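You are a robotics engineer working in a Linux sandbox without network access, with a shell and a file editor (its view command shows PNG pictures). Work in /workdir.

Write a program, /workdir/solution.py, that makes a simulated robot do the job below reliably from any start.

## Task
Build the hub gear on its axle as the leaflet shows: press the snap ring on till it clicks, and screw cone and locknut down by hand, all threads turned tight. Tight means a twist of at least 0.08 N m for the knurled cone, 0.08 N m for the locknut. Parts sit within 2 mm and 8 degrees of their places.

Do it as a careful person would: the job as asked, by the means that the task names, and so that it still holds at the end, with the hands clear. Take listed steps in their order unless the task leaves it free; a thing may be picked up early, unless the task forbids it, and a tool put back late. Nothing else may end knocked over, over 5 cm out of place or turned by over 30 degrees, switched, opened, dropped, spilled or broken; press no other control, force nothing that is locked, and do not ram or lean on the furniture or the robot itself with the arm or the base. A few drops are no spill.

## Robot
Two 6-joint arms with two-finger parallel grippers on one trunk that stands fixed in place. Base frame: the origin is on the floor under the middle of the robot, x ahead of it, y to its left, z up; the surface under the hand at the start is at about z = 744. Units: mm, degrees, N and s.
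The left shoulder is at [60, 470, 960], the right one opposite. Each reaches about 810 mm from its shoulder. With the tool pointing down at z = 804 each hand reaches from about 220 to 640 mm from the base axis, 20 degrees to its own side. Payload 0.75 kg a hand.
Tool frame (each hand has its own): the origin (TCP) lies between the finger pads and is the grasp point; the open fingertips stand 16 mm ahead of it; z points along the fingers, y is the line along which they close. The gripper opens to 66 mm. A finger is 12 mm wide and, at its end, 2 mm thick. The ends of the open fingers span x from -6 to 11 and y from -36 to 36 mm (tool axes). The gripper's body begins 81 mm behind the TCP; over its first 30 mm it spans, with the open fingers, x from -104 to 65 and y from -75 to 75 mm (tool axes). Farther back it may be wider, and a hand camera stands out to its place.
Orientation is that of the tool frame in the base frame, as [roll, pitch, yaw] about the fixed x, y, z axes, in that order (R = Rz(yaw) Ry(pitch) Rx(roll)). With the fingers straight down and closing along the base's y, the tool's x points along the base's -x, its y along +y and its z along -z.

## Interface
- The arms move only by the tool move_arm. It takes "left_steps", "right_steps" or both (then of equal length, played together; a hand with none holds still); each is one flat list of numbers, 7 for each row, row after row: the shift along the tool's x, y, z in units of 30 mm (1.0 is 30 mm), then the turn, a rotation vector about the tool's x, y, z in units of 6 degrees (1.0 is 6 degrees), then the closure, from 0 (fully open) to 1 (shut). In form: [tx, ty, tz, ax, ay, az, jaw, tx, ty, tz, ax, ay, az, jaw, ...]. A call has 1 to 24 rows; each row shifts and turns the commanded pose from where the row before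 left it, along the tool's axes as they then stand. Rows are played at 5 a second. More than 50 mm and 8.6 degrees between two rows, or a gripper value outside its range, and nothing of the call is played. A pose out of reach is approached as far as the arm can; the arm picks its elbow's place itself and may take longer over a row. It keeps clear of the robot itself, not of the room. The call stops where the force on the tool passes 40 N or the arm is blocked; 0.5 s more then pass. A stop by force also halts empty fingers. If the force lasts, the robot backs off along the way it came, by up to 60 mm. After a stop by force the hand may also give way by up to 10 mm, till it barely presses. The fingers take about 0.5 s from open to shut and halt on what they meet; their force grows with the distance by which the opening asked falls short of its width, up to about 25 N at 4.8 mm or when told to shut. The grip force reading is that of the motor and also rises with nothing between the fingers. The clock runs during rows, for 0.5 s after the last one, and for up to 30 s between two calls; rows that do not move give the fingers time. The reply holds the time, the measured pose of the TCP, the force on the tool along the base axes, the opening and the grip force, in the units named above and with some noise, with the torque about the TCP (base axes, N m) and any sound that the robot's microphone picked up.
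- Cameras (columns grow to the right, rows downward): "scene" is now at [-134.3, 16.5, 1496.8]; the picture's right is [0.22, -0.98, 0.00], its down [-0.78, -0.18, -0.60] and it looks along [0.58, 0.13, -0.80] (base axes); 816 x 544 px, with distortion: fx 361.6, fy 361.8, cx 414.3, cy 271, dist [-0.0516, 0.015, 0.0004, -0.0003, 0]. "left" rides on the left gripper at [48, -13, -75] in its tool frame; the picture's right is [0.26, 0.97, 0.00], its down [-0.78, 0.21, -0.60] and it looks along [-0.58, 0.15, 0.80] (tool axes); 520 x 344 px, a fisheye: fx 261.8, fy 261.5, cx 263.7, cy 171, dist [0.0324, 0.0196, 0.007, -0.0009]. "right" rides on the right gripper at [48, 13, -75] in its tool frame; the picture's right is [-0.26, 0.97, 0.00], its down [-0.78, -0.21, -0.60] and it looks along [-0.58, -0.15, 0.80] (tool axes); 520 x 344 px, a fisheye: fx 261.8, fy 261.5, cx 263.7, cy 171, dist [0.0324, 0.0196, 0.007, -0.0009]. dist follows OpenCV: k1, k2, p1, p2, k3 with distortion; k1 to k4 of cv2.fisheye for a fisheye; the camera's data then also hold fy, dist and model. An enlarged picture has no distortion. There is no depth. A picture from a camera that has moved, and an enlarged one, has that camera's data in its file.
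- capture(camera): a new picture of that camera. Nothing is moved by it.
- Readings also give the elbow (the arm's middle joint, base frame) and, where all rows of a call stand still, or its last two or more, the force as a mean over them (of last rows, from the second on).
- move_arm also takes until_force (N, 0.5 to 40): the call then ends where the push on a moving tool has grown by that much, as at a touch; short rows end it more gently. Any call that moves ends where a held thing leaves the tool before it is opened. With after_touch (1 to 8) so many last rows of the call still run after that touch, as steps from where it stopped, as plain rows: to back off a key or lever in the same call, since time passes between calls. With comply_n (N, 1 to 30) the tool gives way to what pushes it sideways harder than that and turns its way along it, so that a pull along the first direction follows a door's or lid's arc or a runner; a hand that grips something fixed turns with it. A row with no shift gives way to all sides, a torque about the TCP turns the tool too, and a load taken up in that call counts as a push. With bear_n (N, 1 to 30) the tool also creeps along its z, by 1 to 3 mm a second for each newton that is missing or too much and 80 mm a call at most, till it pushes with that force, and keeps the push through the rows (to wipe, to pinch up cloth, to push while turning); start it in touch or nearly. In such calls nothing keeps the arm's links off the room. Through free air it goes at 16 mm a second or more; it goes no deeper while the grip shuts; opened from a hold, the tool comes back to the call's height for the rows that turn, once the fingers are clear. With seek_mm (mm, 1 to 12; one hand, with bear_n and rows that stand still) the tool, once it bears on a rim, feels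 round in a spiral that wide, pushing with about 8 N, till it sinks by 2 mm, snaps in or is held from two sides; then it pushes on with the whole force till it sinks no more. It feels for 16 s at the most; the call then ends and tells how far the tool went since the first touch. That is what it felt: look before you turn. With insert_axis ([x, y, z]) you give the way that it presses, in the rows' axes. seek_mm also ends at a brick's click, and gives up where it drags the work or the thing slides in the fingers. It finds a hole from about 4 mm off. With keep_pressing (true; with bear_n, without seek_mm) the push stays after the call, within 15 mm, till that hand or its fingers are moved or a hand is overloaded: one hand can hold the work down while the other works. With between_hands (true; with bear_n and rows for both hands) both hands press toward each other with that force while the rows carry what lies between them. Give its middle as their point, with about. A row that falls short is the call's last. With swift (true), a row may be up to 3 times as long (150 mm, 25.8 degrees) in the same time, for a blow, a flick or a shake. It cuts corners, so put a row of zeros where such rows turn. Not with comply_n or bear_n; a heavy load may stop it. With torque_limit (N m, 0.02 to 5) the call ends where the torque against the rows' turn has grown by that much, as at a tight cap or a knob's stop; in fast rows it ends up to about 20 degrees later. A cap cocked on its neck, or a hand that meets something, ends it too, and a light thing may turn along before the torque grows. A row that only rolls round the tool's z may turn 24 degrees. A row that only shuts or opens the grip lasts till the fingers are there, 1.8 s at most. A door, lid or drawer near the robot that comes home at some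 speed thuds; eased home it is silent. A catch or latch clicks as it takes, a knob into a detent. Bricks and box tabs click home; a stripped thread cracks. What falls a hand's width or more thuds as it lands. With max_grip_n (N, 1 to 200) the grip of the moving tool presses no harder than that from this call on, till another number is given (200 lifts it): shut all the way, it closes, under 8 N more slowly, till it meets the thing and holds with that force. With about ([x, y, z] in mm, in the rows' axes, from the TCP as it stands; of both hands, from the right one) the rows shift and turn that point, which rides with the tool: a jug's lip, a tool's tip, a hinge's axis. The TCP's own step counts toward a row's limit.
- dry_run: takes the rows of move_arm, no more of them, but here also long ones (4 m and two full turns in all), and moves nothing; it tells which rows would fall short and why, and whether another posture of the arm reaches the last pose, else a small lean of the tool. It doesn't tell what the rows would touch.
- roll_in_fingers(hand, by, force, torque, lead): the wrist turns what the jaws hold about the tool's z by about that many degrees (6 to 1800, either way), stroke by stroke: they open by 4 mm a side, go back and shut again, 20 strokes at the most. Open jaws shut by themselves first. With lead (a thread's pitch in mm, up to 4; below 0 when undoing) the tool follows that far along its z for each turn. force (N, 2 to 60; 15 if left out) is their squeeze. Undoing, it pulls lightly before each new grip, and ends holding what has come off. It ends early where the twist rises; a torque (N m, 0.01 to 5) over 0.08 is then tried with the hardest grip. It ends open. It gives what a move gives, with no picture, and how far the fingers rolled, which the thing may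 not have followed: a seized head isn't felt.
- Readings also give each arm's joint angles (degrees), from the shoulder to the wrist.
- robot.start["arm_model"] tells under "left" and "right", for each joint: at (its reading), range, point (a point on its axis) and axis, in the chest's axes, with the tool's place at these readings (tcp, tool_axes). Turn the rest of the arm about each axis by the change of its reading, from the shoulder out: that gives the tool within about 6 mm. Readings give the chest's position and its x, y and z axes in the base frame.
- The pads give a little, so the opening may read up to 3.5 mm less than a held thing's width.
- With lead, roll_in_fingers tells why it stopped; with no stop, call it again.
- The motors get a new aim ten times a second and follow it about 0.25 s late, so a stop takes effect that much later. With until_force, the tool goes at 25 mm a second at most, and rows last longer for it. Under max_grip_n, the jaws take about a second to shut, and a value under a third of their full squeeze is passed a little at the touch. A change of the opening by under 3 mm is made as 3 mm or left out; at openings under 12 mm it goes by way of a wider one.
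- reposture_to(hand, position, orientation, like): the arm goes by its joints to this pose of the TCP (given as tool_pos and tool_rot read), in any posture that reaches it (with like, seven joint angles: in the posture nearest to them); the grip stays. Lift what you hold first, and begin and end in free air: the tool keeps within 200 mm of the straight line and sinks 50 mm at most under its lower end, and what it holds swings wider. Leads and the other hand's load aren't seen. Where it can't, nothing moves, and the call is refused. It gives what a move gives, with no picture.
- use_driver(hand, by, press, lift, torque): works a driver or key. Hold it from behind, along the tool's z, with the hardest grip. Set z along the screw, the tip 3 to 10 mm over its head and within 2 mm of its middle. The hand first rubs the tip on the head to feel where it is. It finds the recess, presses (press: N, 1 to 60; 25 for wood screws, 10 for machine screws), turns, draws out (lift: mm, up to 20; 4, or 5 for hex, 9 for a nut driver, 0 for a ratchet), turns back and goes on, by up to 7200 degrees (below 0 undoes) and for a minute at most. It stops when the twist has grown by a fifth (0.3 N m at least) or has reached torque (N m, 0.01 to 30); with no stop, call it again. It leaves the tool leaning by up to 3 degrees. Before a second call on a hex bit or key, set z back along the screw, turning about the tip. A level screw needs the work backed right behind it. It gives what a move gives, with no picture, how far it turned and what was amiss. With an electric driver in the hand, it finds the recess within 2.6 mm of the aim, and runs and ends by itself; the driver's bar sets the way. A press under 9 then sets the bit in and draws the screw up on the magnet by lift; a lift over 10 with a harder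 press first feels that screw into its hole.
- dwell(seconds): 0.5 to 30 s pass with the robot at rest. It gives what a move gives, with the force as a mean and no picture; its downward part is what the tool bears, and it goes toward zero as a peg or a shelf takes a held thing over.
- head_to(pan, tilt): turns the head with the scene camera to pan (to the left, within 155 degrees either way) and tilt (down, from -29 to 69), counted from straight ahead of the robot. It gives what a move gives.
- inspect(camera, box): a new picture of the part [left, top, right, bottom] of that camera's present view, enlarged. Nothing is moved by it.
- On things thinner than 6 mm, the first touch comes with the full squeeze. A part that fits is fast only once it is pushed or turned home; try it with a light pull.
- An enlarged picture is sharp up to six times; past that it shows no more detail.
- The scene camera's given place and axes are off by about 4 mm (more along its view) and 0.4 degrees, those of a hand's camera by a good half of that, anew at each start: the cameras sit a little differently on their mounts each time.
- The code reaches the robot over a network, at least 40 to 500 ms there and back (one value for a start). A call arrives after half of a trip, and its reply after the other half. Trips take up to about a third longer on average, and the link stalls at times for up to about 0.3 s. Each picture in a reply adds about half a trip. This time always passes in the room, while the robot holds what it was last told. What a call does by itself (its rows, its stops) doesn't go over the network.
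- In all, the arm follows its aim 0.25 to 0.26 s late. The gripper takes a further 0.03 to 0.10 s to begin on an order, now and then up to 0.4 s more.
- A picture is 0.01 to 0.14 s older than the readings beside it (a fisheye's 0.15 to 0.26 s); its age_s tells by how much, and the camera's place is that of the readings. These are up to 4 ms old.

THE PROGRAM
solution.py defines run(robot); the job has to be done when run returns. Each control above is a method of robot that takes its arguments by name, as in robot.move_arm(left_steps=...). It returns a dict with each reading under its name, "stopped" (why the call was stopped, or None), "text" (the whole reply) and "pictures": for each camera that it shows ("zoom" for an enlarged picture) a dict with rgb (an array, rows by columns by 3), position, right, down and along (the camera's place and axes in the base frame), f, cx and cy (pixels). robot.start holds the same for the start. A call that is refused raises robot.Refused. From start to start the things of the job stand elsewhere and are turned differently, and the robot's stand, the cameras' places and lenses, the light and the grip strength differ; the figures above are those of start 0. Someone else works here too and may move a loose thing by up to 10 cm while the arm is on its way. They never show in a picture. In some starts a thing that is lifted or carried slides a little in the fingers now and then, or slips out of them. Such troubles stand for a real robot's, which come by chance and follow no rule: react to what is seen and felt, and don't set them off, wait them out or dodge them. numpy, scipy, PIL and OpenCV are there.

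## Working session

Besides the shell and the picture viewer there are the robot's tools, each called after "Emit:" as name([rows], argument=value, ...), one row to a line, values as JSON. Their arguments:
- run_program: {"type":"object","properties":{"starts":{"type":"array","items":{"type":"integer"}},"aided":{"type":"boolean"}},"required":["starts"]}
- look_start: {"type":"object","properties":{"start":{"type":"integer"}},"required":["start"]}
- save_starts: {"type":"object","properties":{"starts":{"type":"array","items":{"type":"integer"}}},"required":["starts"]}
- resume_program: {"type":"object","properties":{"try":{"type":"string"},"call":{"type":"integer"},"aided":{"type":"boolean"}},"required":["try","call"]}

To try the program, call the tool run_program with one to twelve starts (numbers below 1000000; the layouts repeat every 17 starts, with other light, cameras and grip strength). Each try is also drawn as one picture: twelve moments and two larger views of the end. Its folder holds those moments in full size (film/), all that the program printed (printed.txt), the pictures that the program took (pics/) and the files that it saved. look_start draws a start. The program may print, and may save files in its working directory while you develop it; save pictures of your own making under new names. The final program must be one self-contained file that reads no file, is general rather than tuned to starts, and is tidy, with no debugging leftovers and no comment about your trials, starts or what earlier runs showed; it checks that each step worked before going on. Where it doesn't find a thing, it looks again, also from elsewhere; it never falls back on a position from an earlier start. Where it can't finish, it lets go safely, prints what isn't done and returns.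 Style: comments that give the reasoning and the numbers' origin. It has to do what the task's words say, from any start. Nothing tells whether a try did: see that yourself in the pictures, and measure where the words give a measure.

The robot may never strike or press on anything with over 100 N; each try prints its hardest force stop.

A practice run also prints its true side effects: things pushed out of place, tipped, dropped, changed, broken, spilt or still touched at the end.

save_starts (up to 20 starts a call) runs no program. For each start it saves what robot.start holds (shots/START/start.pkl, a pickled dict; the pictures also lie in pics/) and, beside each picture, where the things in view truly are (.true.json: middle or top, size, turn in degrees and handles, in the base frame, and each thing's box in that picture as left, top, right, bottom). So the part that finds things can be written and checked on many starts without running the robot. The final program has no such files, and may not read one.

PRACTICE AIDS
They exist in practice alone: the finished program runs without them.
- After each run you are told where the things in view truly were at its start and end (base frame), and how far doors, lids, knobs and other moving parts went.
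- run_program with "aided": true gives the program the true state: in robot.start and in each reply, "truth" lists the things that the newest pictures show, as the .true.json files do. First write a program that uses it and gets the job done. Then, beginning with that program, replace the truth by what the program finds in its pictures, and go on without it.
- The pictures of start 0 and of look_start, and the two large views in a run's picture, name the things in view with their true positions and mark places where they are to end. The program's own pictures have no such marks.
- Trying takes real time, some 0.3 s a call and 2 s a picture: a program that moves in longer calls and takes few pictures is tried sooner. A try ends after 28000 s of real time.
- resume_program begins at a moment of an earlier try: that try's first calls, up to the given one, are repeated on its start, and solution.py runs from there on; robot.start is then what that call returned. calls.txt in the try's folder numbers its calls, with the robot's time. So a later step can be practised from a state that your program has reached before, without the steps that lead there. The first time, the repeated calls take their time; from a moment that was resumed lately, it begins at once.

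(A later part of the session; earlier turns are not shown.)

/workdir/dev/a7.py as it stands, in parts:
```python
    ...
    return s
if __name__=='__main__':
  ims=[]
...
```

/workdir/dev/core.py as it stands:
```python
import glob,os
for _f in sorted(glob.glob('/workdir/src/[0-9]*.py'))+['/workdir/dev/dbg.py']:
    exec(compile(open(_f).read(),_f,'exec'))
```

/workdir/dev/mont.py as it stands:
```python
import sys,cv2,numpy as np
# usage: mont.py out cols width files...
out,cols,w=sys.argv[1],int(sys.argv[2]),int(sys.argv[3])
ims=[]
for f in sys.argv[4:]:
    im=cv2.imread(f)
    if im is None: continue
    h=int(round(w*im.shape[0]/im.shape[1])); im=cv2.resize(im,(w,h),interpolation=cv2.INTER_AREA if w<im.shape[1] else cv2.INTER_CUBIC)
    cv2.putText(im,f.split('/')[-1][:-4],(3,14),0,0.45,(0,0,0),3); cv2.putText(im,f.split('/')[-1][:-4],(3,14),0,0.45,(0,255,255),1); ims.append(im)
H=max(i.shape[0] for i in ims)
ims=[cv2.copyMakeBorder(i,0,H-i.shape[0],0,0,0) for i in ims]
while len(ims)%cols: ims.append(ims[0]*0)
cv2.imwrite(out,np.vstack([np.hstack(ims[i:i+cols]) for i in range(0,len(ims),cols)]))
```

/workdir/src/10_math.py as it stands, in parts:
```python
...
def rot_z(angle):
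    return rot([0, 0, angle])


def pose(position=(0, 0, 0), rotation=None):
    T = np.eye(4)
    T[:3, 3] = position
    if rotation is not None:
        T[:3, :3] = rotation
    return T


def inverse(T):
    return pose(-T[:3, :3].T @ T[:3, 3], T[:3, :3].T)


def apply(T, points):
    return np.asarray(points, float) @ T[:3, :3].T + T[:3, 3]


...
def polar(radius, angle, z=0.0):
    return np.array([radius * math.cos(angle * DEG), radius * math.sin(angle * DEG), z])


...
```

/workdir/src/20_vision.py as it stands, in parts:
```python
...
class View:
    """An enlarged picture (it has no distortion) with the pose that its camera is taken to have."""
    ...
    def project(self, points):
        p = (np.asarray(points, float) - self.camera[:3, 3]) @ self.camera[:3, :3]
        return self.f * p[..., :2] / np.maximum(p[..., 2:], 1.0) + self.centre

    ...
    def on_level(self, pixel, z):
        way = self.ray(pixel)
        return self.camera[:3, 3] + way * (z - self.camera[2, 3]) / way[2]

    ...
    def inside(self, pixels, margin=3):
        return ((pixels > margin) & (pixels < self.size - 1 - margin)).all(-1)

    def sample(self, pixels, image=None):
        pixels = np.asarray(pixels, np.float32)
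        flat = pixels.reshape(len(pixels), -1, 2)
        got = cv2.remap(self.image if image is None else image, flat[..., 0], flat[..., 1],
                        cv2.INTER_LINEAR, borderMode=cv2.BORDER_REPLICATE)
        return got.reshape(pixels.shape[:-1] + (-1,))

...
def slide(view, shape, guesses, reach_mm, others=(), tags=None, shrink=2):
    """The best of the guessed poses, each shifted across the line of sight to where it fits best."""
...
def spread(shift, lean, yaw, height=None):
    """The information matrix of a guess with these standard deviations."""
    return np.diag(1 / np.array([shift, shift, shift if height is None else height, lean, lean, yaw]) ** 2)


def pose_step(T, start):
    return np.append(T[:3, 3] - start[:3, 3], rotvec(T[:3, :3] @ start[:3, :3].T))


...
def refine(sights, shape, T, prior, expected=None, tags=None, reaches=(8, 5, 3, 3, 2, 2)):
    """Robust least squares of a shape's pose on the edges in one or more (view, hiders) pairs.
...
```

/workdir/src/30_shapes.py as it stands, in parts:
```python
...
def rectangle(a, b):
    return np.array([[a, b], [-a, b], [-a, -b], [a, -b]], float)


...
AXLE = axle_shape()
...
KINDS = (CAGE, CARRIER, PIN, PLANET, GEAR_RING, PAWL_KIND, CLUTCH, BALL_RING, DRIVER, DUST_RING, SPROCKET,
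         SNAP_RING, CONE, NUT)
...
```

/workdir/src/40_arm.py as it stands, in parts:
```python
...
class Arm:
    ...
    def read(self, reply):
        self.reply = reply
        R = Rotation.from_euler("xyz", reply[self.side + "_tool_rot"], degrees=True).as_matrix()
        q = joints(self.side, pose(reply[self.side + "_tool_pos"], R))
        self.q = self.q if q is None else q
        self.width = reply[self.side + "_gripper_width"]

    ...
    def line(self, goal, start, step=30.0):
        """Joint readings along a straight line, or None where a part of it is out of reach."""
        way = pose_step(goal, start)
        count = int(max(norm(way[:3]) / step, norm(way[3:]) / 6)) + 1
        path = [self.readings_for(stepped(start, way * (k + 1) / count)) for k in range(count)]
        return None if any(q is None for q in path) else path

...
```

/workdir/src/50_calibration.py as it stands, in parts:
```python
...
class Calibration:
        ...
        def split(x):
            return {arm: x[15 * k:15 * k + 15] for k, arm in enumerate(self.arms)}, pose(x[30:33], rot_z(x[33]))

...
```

Emit:
run_program(starts=[0,2,3,7,11,14])

```text
start 0: the program ran to its end; ended at 6 s after 11 calls; force stops 0; side effects: none; picture: runs/014_start0/film.png
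truly, at the start (base frame, mm): ball cage middle [253.0, 239.0, 747.0], turned -91.0 degrees; ball cage middle [238.0, 179.0, 747.0], turned -112.0 degrees; planet carrier middle [360.0, 188.0, 753.0], turned -90.0 degrees; planet pin middle [277.0, -48.0, 754.0], turned -105.0 degrees; planet gear middle [222.0, 102.0, 753.0], turned -90.0 degrees; planet pin middle [360.0, -78.0, 754.0], turned -37.0 degrees; planet gear middle [238.0, 68.0, 749.0], turned -84.0 degrees; planet pin middle [361.0, 133.0, 754.0], turned 157.0 degrees; planet gear middle [236.0, -52.0, 749.0], turned -104.0 degrees; gear ring middle [452.0, 230.0, 755.0], turned -98.0 degrees; pawl middle [327.0, 36.0, 750.0], turned 143.0 degrees; pawl middle [331.0, -78.0, 750.0], turned -73.0 degrees; bronze clutch middle [286.0, 95.0, 752.0], turned -105.0 degrees; ball ring middle [477.0, 79.0, 753.0], turned -89.0 degrees; sprocket driver middle [369.0, -22.0, 755.0], turned -86.0 degrees; dust ring middle [442.0, -95.0, 753.0], turned -90.0 degrees
truly, at the end (base frame, mm): ball cage middle [253.0, 239.0, 747.0], turned -91.0 degrees; ball cage middle [238.0, 179.0, 747.0], turned -112.0 degrees; planet carrier middle [360.0, 188.0, 753.0], turned -90.0 degrees; planet pin middle [277.0, -48.0, 754.0], turned -105.0 degrees; planet gear middle [222.0, 102.0, 753.0], turned -90.0 degrees; planet pin middle [360.0, -78.0, 754.0], turned -37.0 degrees; planet gear middle [238.0, 68.0, 749.0], turned -84.0 degrees; planet pin middle [361.0, 133.0, 754.0], turned 157.0 degrees; planet gear middle [236.0, -52.0, 749.0], turned -104.0 degrees; gear ring middle [452.0, 230.0, 755.0], turned -98.0 degrees; pawl middle [327.0, 36.0, 750.0], turned 143.0 degrees; pawl middle [331.0, -78.0, 750.0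], turned -73.0 degrees; bronze clutch middle [286.0, 95.0, 752.0], turned -105.0 degrees; ball ring middle [477.0, 79.0, 753.0], turned -89.0 degrees; sprocket driver middle [369.0, -22.0, 755.0], turned -86.0 degrees; dust ring middle [442.0, -95.0, 753.0], turned -90.0 degrees
[264, 195, 553, 376]
[1009.2, 2144.5, 2141.8, 2160.4, 2157.8, 2147.1, 2144.5]

start 2: the program ran to its end; ended at 8 s after 11 calls; force stops 0; side effects: none; picture: runs/014_start2/film.png
truly, at the start (base frame, mm): ball cage middle [362.0, 82.0, 750.0], turned -82.0 degrees; ball cage middle [385.0, 25.0, 753.0], turned -90.0 degrees; planet carrier middle [460.0, 38.0, 753.0], turned -90.0 degrees; planet pin middle [402.0, -127.0, 754.0], turned -14.0 degrees; planet gear middle [332.0, -55.0, 751.0], turned -113.0 degrees; planet pin middle [426.0, -94.0, 754.0], turned -158.0 degrees; planet gear middle [322.0, -98.0, 753.0], turned -90.0 degrees; planet pin middle [479.0, -157.0, 754.0], turned 69.0 degrees; planet gear middle [328.0, -238.0, 749.0], turned -94.0 degrees; gear ring middle [561.0, 106.0, 755.0], turned 176.0 degrees; pawl middle [449.0, -155.0, 750.0], turned 59.0 degrees; bronze clutch middle [385.0, -38.0, 754.0], turned -90.0 degrees; ball ring middle [548.0, -44.0, 753.0], turned -87.0 degrees; sprocket driver middle [442.0, -216.0, 755.0], turned -90.0 degrees; dust ring middle [542.0, -245.0, 753.0], turned -90.0 degrees; three-lug sprocket middle [588.0, -150.0, 755.0], turned -90.0 degrees
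truly, at the end (base frame, mm): ball cage middle [362.0, 82.0, 750.0], turned -82.0 degrees; ball cage middle [385.0, 25.0, 753.0], turned -90.0 degrees; planet carrier middle [460.0, 38.0, 753.0], turned -90.0 degrees; planet pin middle [402.0, -127.0, 754.0], turned -14.0 degrees; planet gear middle [332.0, -55.0, 751.0], turned -113.0 degrees; planet pin middle [426.0, -94.0, 754.0], turned -158.0 degrees; planet gear middle [322.0, -98.0, 753.0], turned -90.0 degrees; planet pin middle [479.0, -157.0, 754.0], turned 69.0 degrees; planet gear middle [328.0, -238.0, 749.0], turned -94.0 degrees; gear ring middle [561.0, 106.0, 755.0], turned 176.0 degrees; pawl middle [449.0, -155.0, 750.0], turned 59.0 degrees; bronze clutch middle [385.0, -38.0, 754.0], turned -90.0 degrees; ball ring middle [548.0, -44.0, 753.0], turned -87.0 degrees; sprocket driver middle [442.0, -216.0, 755.0], turned -90.0 degrees; dust ring middle [542.0, -245.0, 753.0], turned -90.0 degrees; three-lug sprocket middle [588.0, -150.0, 755.0], turned -90.0 degrees
[262, 192, 573, 378]
[1010.2, 2311.1, 2308.3, 2328.3, 2325.4, 2306.9, 2304.0]

start 3: the program ran to its end; ended at 5 s after 11 calls; force stops 0; side effects: none; picture: runs/014_start3/film.png
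truly, at the start (base frame, mm): ball cage middle [435.0, 38.0, 753.0], turned -90.0 degrees; ball cage middle [435.0, -25.0, 753.0], turned -90.0 degrees; planet carrier middle [510.0, -12.0, 753.0], turned -90.0 degrees; planet gear middle [381.0, -60.0, 749.0], turned -104.0 degrees; planet gear middle [405.0, -120.0, 749.0], turned -87.0 degrees; planet pin middle [513.0, -278.0, 754.0], turned 53.0 degrees; planet gear middle [377.0, -186.0, 751.0], turned -97.0 degrees; gear ring middle [617.0, 31.0, 755.0], turned -104.0 degrees; pawl middle [384.0, -280.0, 750.0], turned 45.0 degrees; bronze clutch middle [450.0, -74.0, 750.0], turned -101.0 degrees; ball ring middle [638.0, -114.0, 753.0], turned -115.0 degrees; sprocket driver middle [511.0, -221.0, 755.0], turned -54.0 degrees; dust ring middle [592.0, -295.0, 753.0], turned -90.0 degrees; three-lug sprocket middle [638.0, -200.0, 755.0], turned -90.0 degrees; snap ring middle [435.0, -290.0, 755.0], turned -90.0 degrees; knurled cone middle [458.0, -138.0, 748.0], turned -108.0 degrees
truly, at the end (base frame, mm): ball cage middle [435.0, 38.0, 753.0], turned -90.0 degrees; ball cage middle [435.0, -25.0, 753.0], turned -90.0 degrees; planet carrier middle [510.0, -12.0, 753.0], turned -90.0 degrees; planet pin middle [527.0, 37.0, 754.0], turned 54.0 degrees; planet gear middle [381.0, -60.0, 749.0], turned -104.0 degrees; planet gear middle [405.0, -120.0, 749.0], turned -87.0 degrees; planet pin middle [513.0, -278.0, 754.0], turned 53.0 degrees; planet gear middle [377.0, -186.0, 751.0], turned -97.0 degrees; gear ring middle [617.0, 31.0, 755.0], turned -104.0 degrees; pawl middle [559.0, -74.0, 750.0], turned -154.0 degrees; pawl middle [384.0, -280.0, 750.0], turned 45.0 degrees; bronze clutch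 middle [450.0, -74.0, 750.0], turned -101.0 degrees; ball ring middle [638.0, -114.0, 753.0], turned -115.0 degrees; sprocket driver middle [511.0, -221.0, 755.0], turned -54.0 degrees; dust ring middle [592.0, -295.0, 753.0], turned -90.0 degrees; three-lug sprocket middle [638.0, -200.0, 755.0], turned -90.0 degrees
[243, 176, 594, 386]
[1011.2, 2608.2, 2605.0, 2627.6, 2627.6, 2600.2, 2598.6]

start 7: the program ran to its end; ended at 7 s after 11 calls; force stops 0; side effects: none; picture: runs/014_start7/film.png
truly, at the start (base frame, mm): ball cage middle [385.0, 138.0, 753.0], turned -90.0 degrees; ball cage middle [385.0, 75.0, 753.0], turned -90.0 degrees; planet carrier middle [460.0, 88.0, 753.0], turned -90.0 degrees; planet gear middle [342.0, 50.0, 749.0], turned -68.0 degrees; planet gear middle [418.0, 18.0, 749.0], turned -90.0 degrees; planet gear middle [326.0, -34.0, 749.0], turned -85.0 degrees; gear ring middle [555.0, 123.0, 755.0], turned -95.0 degrees; pawl middle [339.0, -179.0, 750.0], turned 70.0 degrees; pawl middle [535.0, -82.0, 750.0], turned 155.0 degrees; bronze clutch middle [365.0, -4.0, 750.0], turned -106.0 degrees; ball ring middle [595.0, 17.0, 753.0], turned -113.0 degrees; sprocket driver middle [457.0, -177.0, 755.0], turned -87.0 degrees; dust ring middle [542.0, -195.0, 753.0], turned -90.0 degrees; three-lug sprocket middle [588.0, -100.0, 755.0], turned -90.0 degrees; snap ring middle [385.0, -190.0, 755.0], turned -90.0 degrees; knurled cone middle [452.0, -121.0, 748.0], turned -81.0 degrees
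truly, at the end (base frame, mm): ball cage middle [385.0, 138.0, 753.0], turned -90.0 degrees; ball cage middle [385.0, 75.0, 753.0], turned -90.0 degrees; planet carrier middle [460.0, 88.0, 753.0], turned -90.0 degrees; planet gear middle [342.0, 50.0, 749.0], turned -68.0 degrees; planet pin middle [499.0, 30.0, 754.0], turned -149.0 degrees; planet gear middle [418.0, 18.0, 749.0], turned -90.0 degrees; planet pin middle [491.0, 135.0, 754.0], turned -18.0 degrees; planet gear middle [326.0, -34.0, 749.0], turned -85.0 degrees; gear ring middle [555.0, 123.0, 755.0], turned -95.0 degrees; pawl middle [339.0, -179.0, 750.0], turned 70.0 degrees; pawl middle [535.0, -82.0, 750.0], turned 155.0 degrees; bronze clutch middle [365.0, -4.0, 750.0], turned -106.0 degrees; ball ring middle [595.0, 17.0, 753.0], turned -113.0 degrees; sprocket driver middle [457.0, -177.0, 755.0], turned -87.0 degrees; dust ring middle [542.0, -195.0, 753.0], turned -90.0 degrees; three-lug sprocket middle [588.0, -100.0, 755.0], turned -90.0 degrees
[236, 175, 595, 392]
[1009.1, 2659.3, 2657.6, 2684.0, 2680.7, 2656.0, 2652.7]

start 11: the program ran to its end; ended at 9 s after 11 calls; force stops 0; side effects: none; picture: runs/014_start11/film.png
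truly, at the start (base frame, mm): ball cage middle [385.0, 88.0, 753.0], turned -90.0 degrees; ball cage middle [385.0, 25.0, 753.0], turned -90.0 degrees; planet carrier middle [460.0, 38.0, 753.0], turned -90.0 degrees; planet gear middle [347.0, -53.0, 749.0], turned -71.0 degrees; planet gear middle [347.0, -189.0, 749.0], turned -92.0 degrees; planet gear middle [322.0, -148.0, 753.0], turned -90.0 degrees; gear ring middle [536.0, 63.0, 755.0], turned -176.0 degrees; pawl middle [525.0, -143.0, 750.0], turned -105.0 degrees; pawl middle [429.0, -247.0, 750.0], turned 96.0 degrees; bronze clutch middle [413.0, -58.0, 750.0], turned -96.0 degrees; ball ring middle [575.0, -63.0, 753.0], turned -80.0 degrees; sprocket driver middle [474.0, -210.0, 755.0], turned -84.0 degrees; dust ring middle [542.0, -245.0, 753.0], turned -90.0 degrees; three-lug sprocket middle [588.0, -150.0, 755.0], turned -90.0 degrees; snap ring middle [385.0, -240.0, 755.0], turned -90.0 degrees; knurled cone middle [432.0, -141.0, 748.0], turned -93.0 degrees
truly, at the end (base frame, mm): ball cage middle [385.0, 88.0, 753.0], turned -90.0 degrees; ball cage middle [385.0, 25.0, 753.0], turned -90.0 degrees; planet carrier middle [460.0, 38.0, 753.0], turned -90.0 degrees; planet pin middle [332.0, -2.0, 754.0], turned 99.0 degrees; planet gear middle [347.0, -53.0, 749.0], turned -71.0 degrees; planet gear middle [347.0, -189.0, 749.0], turned -92.0 degrees; planet pin middle [484.0, -20.0, 754.0], turned -57.0 degrees; planet gear middle [322.0, -148.0, 753.0], turned -90.0 degrees; gear ring middle [536.0, 63.0, 755.0], turned -176.0 degrees; pawl middle [525.0, -143.0, 750.0], turned -105.0 degrees; pawl middle [429.0, -247.0, 750.0], turned 96.0 degrees; bronze clutch middle [413.0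, -58.0, 750.0], turned -96.0 degrees; ball ring middle [575.0, -63.0, 753.0], turned -80.0 degrees; sprocket driver middle [474.0, -210.0, 755.0], turned -84.0 degrees; dust ring middle [542.0, -245.0, 753.0], turned -90.0 degrees; three-lug sprocket middle [588.0, -150.0, 755.0], turned -90.0 degrees
[255, 192, 595, 388]
[1004.5, 2515.1, 2510.5, 2530.7, 2527.6, 2502.7, 2498.2]

start 14: the program ran to its end; ended at 11 s after 11 calls; force stops 0; side effects: none; picture: runs/014_start14/film.png
truly, at the start (base frame, mm): ball cage middle [335.0, 238.0, 753.0], turned -90.0 degrees; ball cage middle [335.0, 175.0, 753.0], turned -90.0 degrees; planet carrier middle [410.0, 188.0, 753.0], turned -90.0 degrees; planet pin middle [335.0, 207.0, 754.0], turned 7.0 degrees; planet gear middle [288.0, 105.0, 749.0], turned -102.0 degrees; planet pin middle [281.0, 165.0, 754.0], turned 8.0 degrees; planet gear middle [301.0, 38.0, 749.0], turned -88.0 degrees; planet pin middle [426.0, 132.0, 754.0], turned 100.0 degrees; planet gear middle [288.0, -5.0, 749.0], turned -104.0 degrees; gear ring middle [506.0, 215.0, 755.0], turned -100.0 degrees; pawl middle [453.0, 130.0, 750.0], turned -54.0 degrees; pawl middle [465.0, -48.0, 750.0], turned 172.0 degrees; bronze clutch middle [344.0, 130.0, 750.0], turned -86.0 degrees; ball ring middle [524.0, 110.0, 753.0], turned -30.0 degrees; sprocket driver middle [429.0, 2.0, 755.0], turned -91.0 degrees; dust ring middle [492.0, -95.0, 753.0], turned -90.0 degrees
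truly, at the end (base frame, mm): ball cage middle [335.0, 238.0, 753.0], turned -90.0 degrees; ball cage middle [335.0, 175.0, 753.0], turned -90.0 degrees; planet carrier middle [410.0, 188.0, 753.0], turned -90.0 degrees; planet gear middle [288.0, 105.0, 749.0], turned -102.0 degrees; planet gear middle [301.0, 38.0, 749.0], turned -88.0 degrees; planet gear middle [288.0, -5.0, 749.0], turned -104.0 degrees; gear ring middle [506.0, 215.0, 755.0], turned -100.0 degrees; pawl middle [453.0, 130.0, 750.0], turned -54.0 degrees; pawl middle [465.0, -48.0, 750.0], turned 172.0 degrees; bronze clutch middle [344.0, 130.0, 750.0], turned -86.0 degrees; ball ring middle [524.0, 110.0, 753.0], turned -30.0 degrees; sprocket driver middle [429.0, 2.0, 755.0], turned -91.0 degrees; dust ring middle [492.0, -95.0, 753.0], turned -90.0 degrees; three-lug sprocket middle [538.0, 0.0, 755.0], turned -90.0 degrees; snap ring middle [335.0, -90.0, 755.0], turned -90.0 degrees; knurled cone middle [392.0, 130.0, 748.0], turned -86.0 degrees
[244, 185, 564, 390]
[1009.8, 2372.1, 2367.7, 2394.1, 2389.7, 2377.9, 2375.0]
```

```bash
cd /workdir; ls runs/014_start2/pics | grep png | tr '\n' ' '; for s in 0 2 3 7 11 14; do f=$(ls runs/014_start$s/pics/*zoom.png | head -1); cp $f /tmp/w$s.png; done; python3 dev/mont.py m0.png 2 816 /tmp/w{0,2,3,7,11,14}.png
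```

```text
000_left.png 000_right.png 000_scene.png 004_scene.png 005_zoom.png 006_zoom.png 007_zoom.png 008_zoom.png 009_zoom.png 010_zoom.png 011_zoom.png 
```

View /workdir/m0.png

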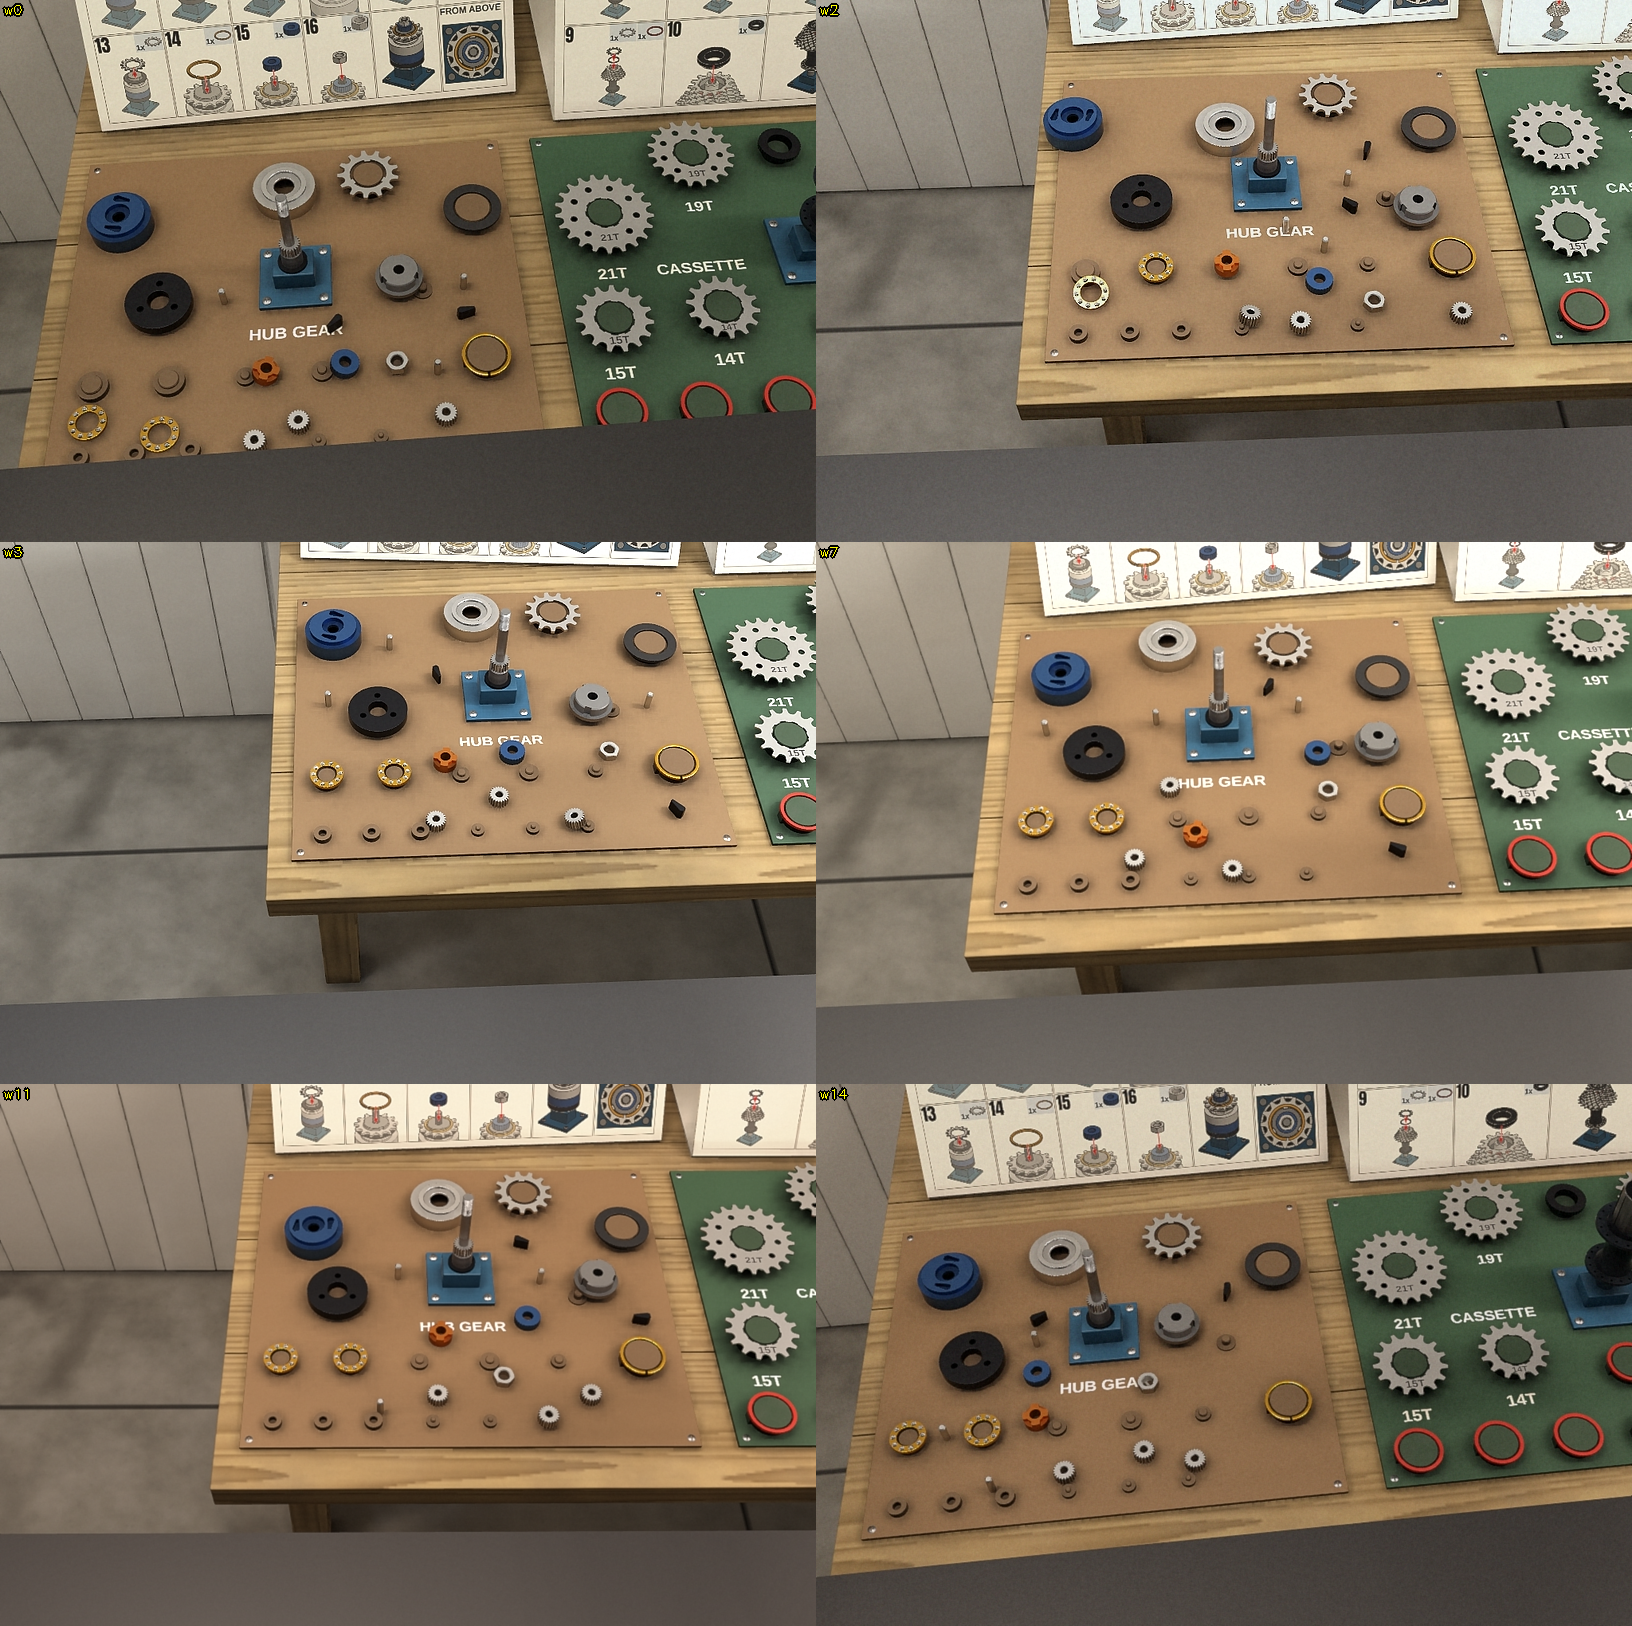

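```bash
cd /workdir; cat > dev/b1.py <<'E'
exec(open('/workdir/dev/core.py').read())
AX={0:(383,70),2:(483,-80),3:(533,-130),7:(483,-30),11:(483,-80),14:(433,70)}
def load(s):
    sc,pics=pickle.load(open(f'/workdir/runs/014_start{s}/log.pkl','rb')); return [View(p) for p in pics]
if __name__=='__main__':
  outs=[]
  for s in (3,7,11,14):
    V=load(s); A=pose([*AX[s],744.])
    best=None
    for v in V[1:]:
        px=v.project(apply(A,[[x,y,0] for x,y in rectangle(32,32)]))
        m=min(px.min(),(v.size-px).min())
        if best is None or m>best[0]: best=(m,v)
    v=best[1]
    sc,T=slide(v,AXLE,[A],15,shrink=1)
    T=pose(v.on_level(v.project(T[:3,3]),744.))
    f=refine([(w,()) for w in V[1:]],AXLE,T,spread(10,.3,2,0.01))
    print(s,sc,f.share,pose_step(f.T,A))
    # orthophoto in the axle's frame
    k=3; X,Y=np.meshgrid(np.arange(170*k,-210*k,-1)/k,np.arange(230*k,-230*k,-1)/k,indexing='ij')
    P=apply(f.T,np.stack([X,Y,0*X+4],-1)); acc=np.zeros(X.shape+(3,)); 
    for w in V[1:]:
        px=w.project(P); ok=w.inside(px); acc[ok]=w.sample(px,w.rgb)[ok]
    outs.append(acc)
  im=np.clip(np.median(outs,0)[:,:,::-1]*1.1,0,255).astype(np.uint8).copy()
  for x in range(-200,170,20):
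      cv2.line(im,(0,(170-x)*k),(14,(170-x)*k),(0,255,255),1); cv2.putText(im,str(x),(16,(170-x)*k+4),0,.4,(0,255,255),1)
  for y in range(-220,230,20):
      cv2.line(im,((230-y)*k,0),((230-y)*k,14),(0,255,255),1); cv2.putText(im,str(y),((230-y)*k-12,26),0,.4,(0,255,255),1)
  cv2.imwrite('m0.png',im); print(im.shape)
E
python3 dev/b1.py
```

```text
3 0.8077538013458252 0.8727959697732998 [-2.94  5.55 -0.    0.14 -0.25  0.28]
7 0.8260136842727661 0.8238636363636364 [ 0.   -1.53  0.   -0.28 -0.09  0.05]
11 0.799850583076477 0.9252173913043479 [ 0.33 -1.91 -0.    0.2  -0.16 -0.19]
14 0.5198787450790405 0.7928464977645305 [-14.89   3.57  -0.    -0.19   0.1    0.39]
(1140, 1380, 3)
```

View /workdir/m0.png

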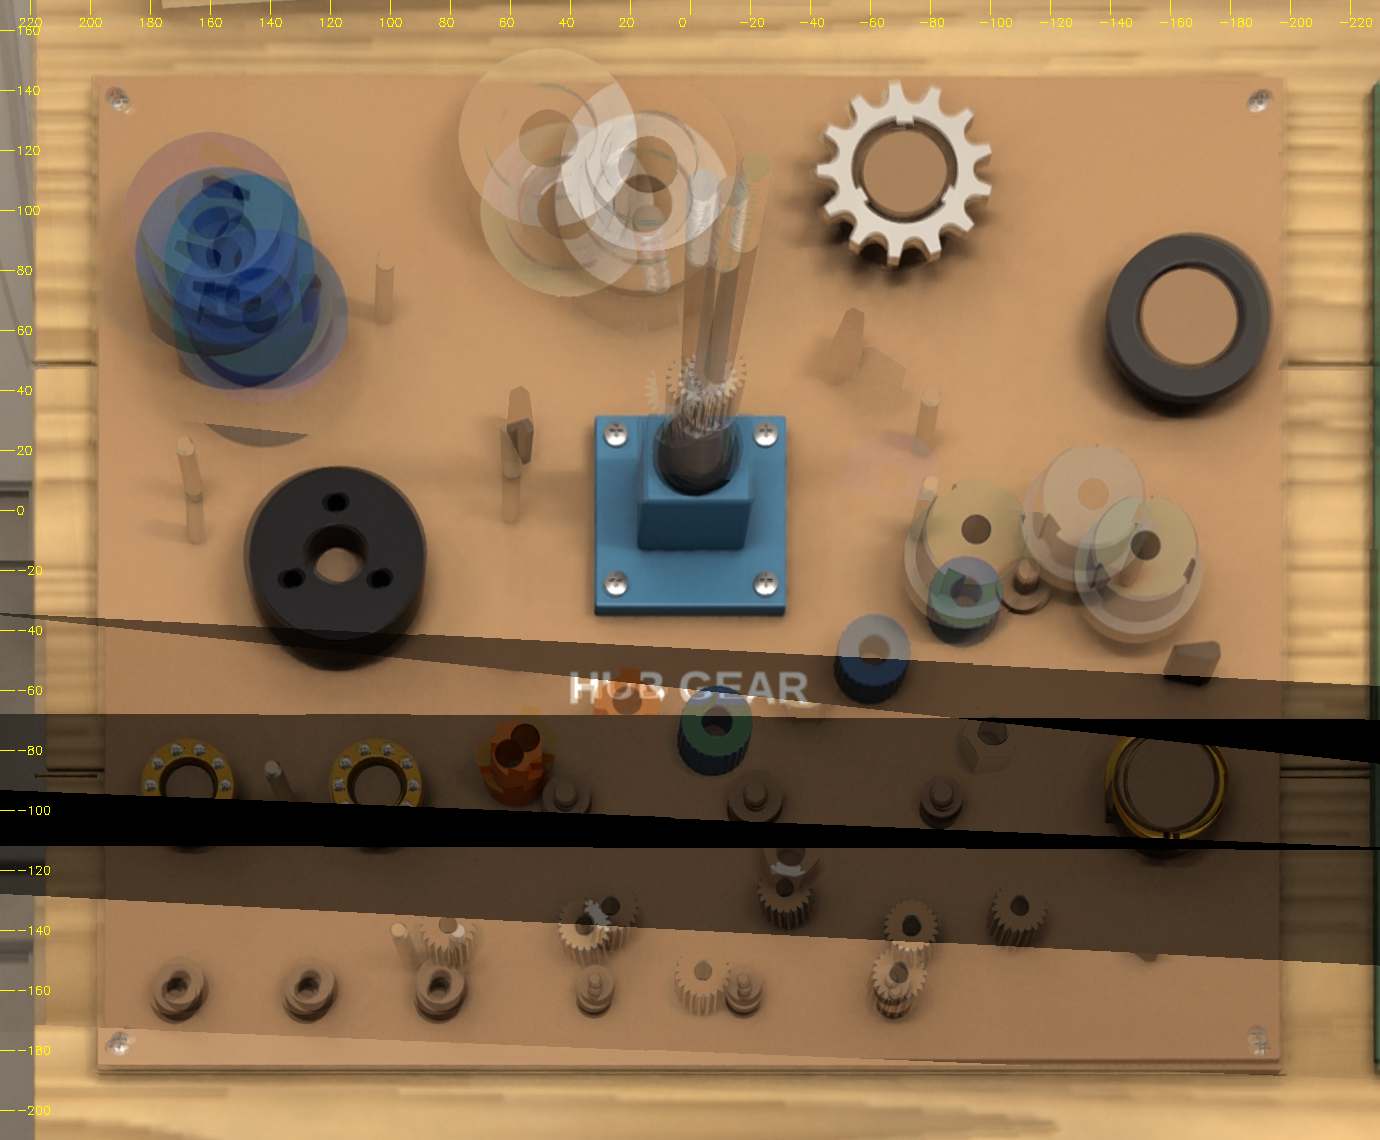

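```bash
cd /workdir; cat > dev/truth.py <<'E'
import re,json,glob,numpy as np
def truth(s):
    out=[]
    for f in glob.glob(f'/workdir/shots/{s%17}/pics/*.true.json'):
        d=json.load(open(f)); d=d if isinstance(d,list) else d.get('things',[])
        for t in d:
            if not any(t['name']==o['name'] and t['centre']==o['centre'] for o in out): out.append(t)
    return out
E
cat > dev/b2.py <<'E'
exec(open('/workdir/dev/b1.py').read().split("if __name__")[0]); exec(open('/workdir/dev/truth.py').read())
FACE={'ball cage':(10,15,5),'planet carrier':(11,28,10),'planet pin':(0,2.5,20),'planet gear':(4,7.5,10),'gear ring':(12,28,20),'pawl':(0,3,10),'bronze clutch':(5.5,10,11),'ball ring':(11,28,17),'sprocket driver':(6,16,22),'dust ring':(18,26.5,3),'three-lug sprocket':(18,22,3),'snap ring':(18,20,2),'knurled cone':(5.5,11.5,8),'locknut':(5.8,8.3,8)}
K={k.name:k for k in KINDS}; S={}
for s in AX:
    V=load(s); A=pose([*AX[s],744.]); v=V[0]
    sc,T=slide(v,AXLE,[A],25,shrink=1); T=pose(v.on_level(v.project(T[:3,3]),744.))
    f=refine([(w,()) for w in V[1:]],AXLE,T,spread(10,.1,2,0.01)); C=A@inverse(f.T)
    for w in V: w.camera=C@w.camera
    for w in V[1:]:
        g=np.stack(np.meshgrid(np.arange(-130,140,5),np.arange(-190,190,5),[0]),-1).reshape(-1,3); px=w.project(apply(A,g)); px=px[w.inside(px)]
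        if len(px)<200: continue
        ground=np.median(w.sample(px,w.rgb),0)
        def feat(c):
            d=np.log((c+6)/(ground+6)); return np.stack([d[:,0]-d[:,1],d[:,1]-d[:,2],d.mean(1)],1)
        S.setdefault('mat',[]).append(feat(w.sample(px,w.rgb)))
        px=w.project(apply(A,[[x,y,4] for x in (-28,-20) for y in range(-18,18,2)]))
        if w.inside(px).all(): S.setdefault('plate',[]).append(feat(w.sample(px,w.rgb)))
        for t in truth(s):
            k=K[t['name']]; T=pose([*t['centre'][:2],t['centre'][2]-k.height/2],rot_z(t['yaw']))
            if not w.inside(w.project(T[:3,3]),k.radius*2.6+15): continue
            sc,T=slide(w,k.shape,[T],4,shrink=1); ft=refine([(w,())],k.shape,T,spread(3,6,6,1),reaches=(3,2,2))
            a,b,z=FACE[k.name]; P=[polar(r,an,z) for r in np.linspace(a,b,5) for an in range(0,360,20)]
            S.setdefault(k.name,[]).append(feat(w.sample(w.project(apply(ft.T,P)),w.rgb))); S.setdefault('score '+k.name,[]).append([sc,ft.share])
    print(s,ground)
for n,v in S.items():
    if n.startswith('score'): continue
    m=np.array([np.median(x,0) for x in v]); al=np.vstack(v)
    print(f'{n:20s}',len(v),'med',np.median(m,0),'min',m.min(0),'max',m.max(0),'px sd',al.std(0),np.array(S.get('score '+n,[[0,0]])).min(0),np.median(S.get('score '+n,[[0,0]]),0))
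E
python3 dev/b2.py
```

```text
0 [126.65  97.58  66.48]
2 [168.64 134.8   98.3 ]
3 [185.4  149.65 110.97]
7 [183.31 145.39 103.42]
11 [158.08 118.35  82.08]
14 [134.98 101.74  70.56]
mat                  23 med [-0.  0. -0.] min [-0.01 -0.01 -0.02] max [0.02 0.05 0.01] px sd [0.18 0.2  0.42] [0 0] [0. 0.]
ball ring            7 med [-0.2  -0.25  0.35] min [-0.21 -0.28  0.32] max [-0.19 -0.22  0.37] px sd [0.03 0.04 0.15] [0.58 0.74] [0.66 0.81]
plate                6 med [-0.7  -0.52 -0.26] min [-0.71 -0.52 -0.3 ] max [-0.68 -0.5  -0.23] px sd [0.02 0.01 0.05] [0 0] [0. 0.]
ball cage            4 med [0.01 0.43 0.02] min [ 0.01  0.4  -0.03] max [0.01 0.48 0.11] px sd [0.1  0.38 0.25] [0.78 0.73] [0.79 0.76]
planet gear          13 med [-0.21 -0.28  0.49] min [-0.22 -0.29  0.28] max [-0.18 -0.23  0.61] px sd [0.03 0.03 0.17] [0.26 0.6 ] [0.61 0.81]
planet pin           13 med [-0.21 -0.26  0.43] min [-0.22 -0.29  0.38] max [-0.19 -0.24  0.53] px sd [0.04 0.05 0.21] [0.6  0.84] [0.7  0.89]
pawl                 10 med [-0.18 -0.3  -1.14] min [-0.23 -0.33 -1.71] max [-0.01 -0.15 -1.05] px sd [0.1  0.13 0.31] [0.76 0.87] [0.8 0.9]
bronze clutch        3 med [ 0.33  0.55 -0.23] min [ 0.32  0.53 -0.23] max [ 0.34  0.55 -0.22] px sd [0.15 0.23 0.23] [0.54 0.82] [0.56 0.83]
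dust ring            6 med [-0.17 -0.27 -0.66] min [-0.19 -0.29 -0.7 ] max [-0.16 -0.25 -0.66] px sd [0.04 0.05 0.09] [0.78 0.76] [0.85 0.78]
gear ring            4 med [-0.62 -0.66 -0.39] min [-0.62 -0.68 -0.41] max [-0.61 -0.63 -0.35] px sd [0.25 0.27 0.43] [0.87 0.88] [0.88 0.92]
planet carrier       3 med [-0.2  -0.31 -1.09] min [-0.2  -0.32 -1.1 ] max [-0.19 -0.29 -1.09] px sd [0.03 0.03 0.11] [0.89 0.84] [0.89 0.87]
three-lug sprocket   5 med [-0.18 -0.24  0.36] min [-0.21 -0.25  0.33] max [-0.18 -0.23  0.39] px sd [0.01 0.01 0.03] [0.79 0.94] [0.85 0.96]
sprocket driver      3 med [-0.19 -0.26  0.11] min [-0.2  -0.27  0.1 ] max [-0.19 -0.25  0.11] px sd [0.03 0.04 0.23] [0.77 0.94] [0.77 0.94]
knurled cone         1 med [-0.59 -0.64 -0.31] min [-0.59 -0.64 -0.31] max [-0.59 -0.64 -0.31] px sd [0.06 0.04 0.05] [0.91 0.9 ] [0.91 0.9 ]
```

```bash
cd /workdir; cat > dev/b3.py <<'E'
exec(open('/workdir/dev/truth.py').read())
R={}
for s in range(17):
    T=truth(s); c=[t for t in T if t['name']=='planet carrier']; d=[t for t in T if t['name']=='dust ring']
    ax=np.array(c[0]['centre'][:2])+[23,-118] if c else np.array(d[0]['centre'][:2])-[59,-165]
    print(s,ax,end='; ')
    for t in T: R.setdefault(t['name'],[]).append((s,*(np.array(t['centre'][:2])-ax).astype(int).tolist(),int(t['centre'][2]-744),t['tilt']))
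print()
for n,v in R.items():
    from collections import Counter
    print(n,Counter((a[3],a[4]) for a in v).most_common(), 'x',min(a[1] for a in v),max(a[1] for a in v),'y',min(a[2] for a in v),max(a[2] for a in v))
    z0=min(a[3] for a in v); print('     ',sorted(set((a[1:]) for a in v if a[3]>z0 or a[4]>0)))
E
python3 dev/b3.py
```

```text
0 [383.  70.]; 1 [433. -30.]; 2 [483. -80.]; 3 [ 533. -130.]; 4 [383. -30.]; 5 [483. -81.]; 6 [433.  70.]; 7 [483. -30.]; 8 [ 433. -130.]; 9 [ 483. -130.]; 10 [ 433. -130.]; 11 [483. -80.]; 12 [ 483. -130.]; 13 [383. -30.]; 14 [433.  70.]; 15 [433. -30.]; 16 [433. -30.]; 
ball cage [((9, 0), 28), ((3, 0), 3), ((7, 15), 2), ((6, 14), 1)] x -147 -98 y 86 169
      [(-147, 86, 7, 15), (-147, 125, 7, 15), (-121, 162, 6, 14), (-98, 105, 9, 0), (-98, 168, 9, 0), (-98, 169, 9, 0)]
planet carrier [((9, 0), 17)] x -23 -23 y 118 118
      []
planet pin [((10, 0), 31)] x -161 63 y -148 167
      []
planet gear [((5, 0), 40), ((9, 0), 7), ((7, 19), 3), ((7, 17), 1)] x -161 -34 y -158 98
      [(-161, -68, 9, 0), (-161, -67, 9, 0), (-161, -18, 9, 0), (-161, 32, 9, 0), (-160, 45, 7, 19), (-156, -56, 7, 17), (-151, 25, 7, 19), (-150, -22, 7, 19)]
gear ring [((11, 0), 17)] x 53 102 y 103 186
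      []
pawl [((6, 0), 31)] x -177 120 y -179 66
      []
bronze clutch [((6, 0), 11), ((10, 0), 3), ((8, 11), 2), ((8, 12), 1)] x -118 -3 y -76 63
      [(-106, 61, 8, 11), (-101, 61, 8, 11), (-98, 42, 10, 0), (-97, 25, 8, 12)]
ball ring [((9, 0), 17)] x 65 112 y 9 72
      []
sprocket driver [((11, 0), 16), ((12, 9), 1)] x -41 33 y -150 -68
      [(-36, -120, 12, 9)]
dust ring [((9, 0), 17)] x 59 59 y -165 -164
      []
three-lug sprocket [((11, 0), 12)] x 105 105 y -70 -69
      []
snap ring [((11, 0), 8)] x -98 -98 y -160 -159
      []
knurled cone [((4, 0), 3)] x -75 -31 y -91 -8
      []
```

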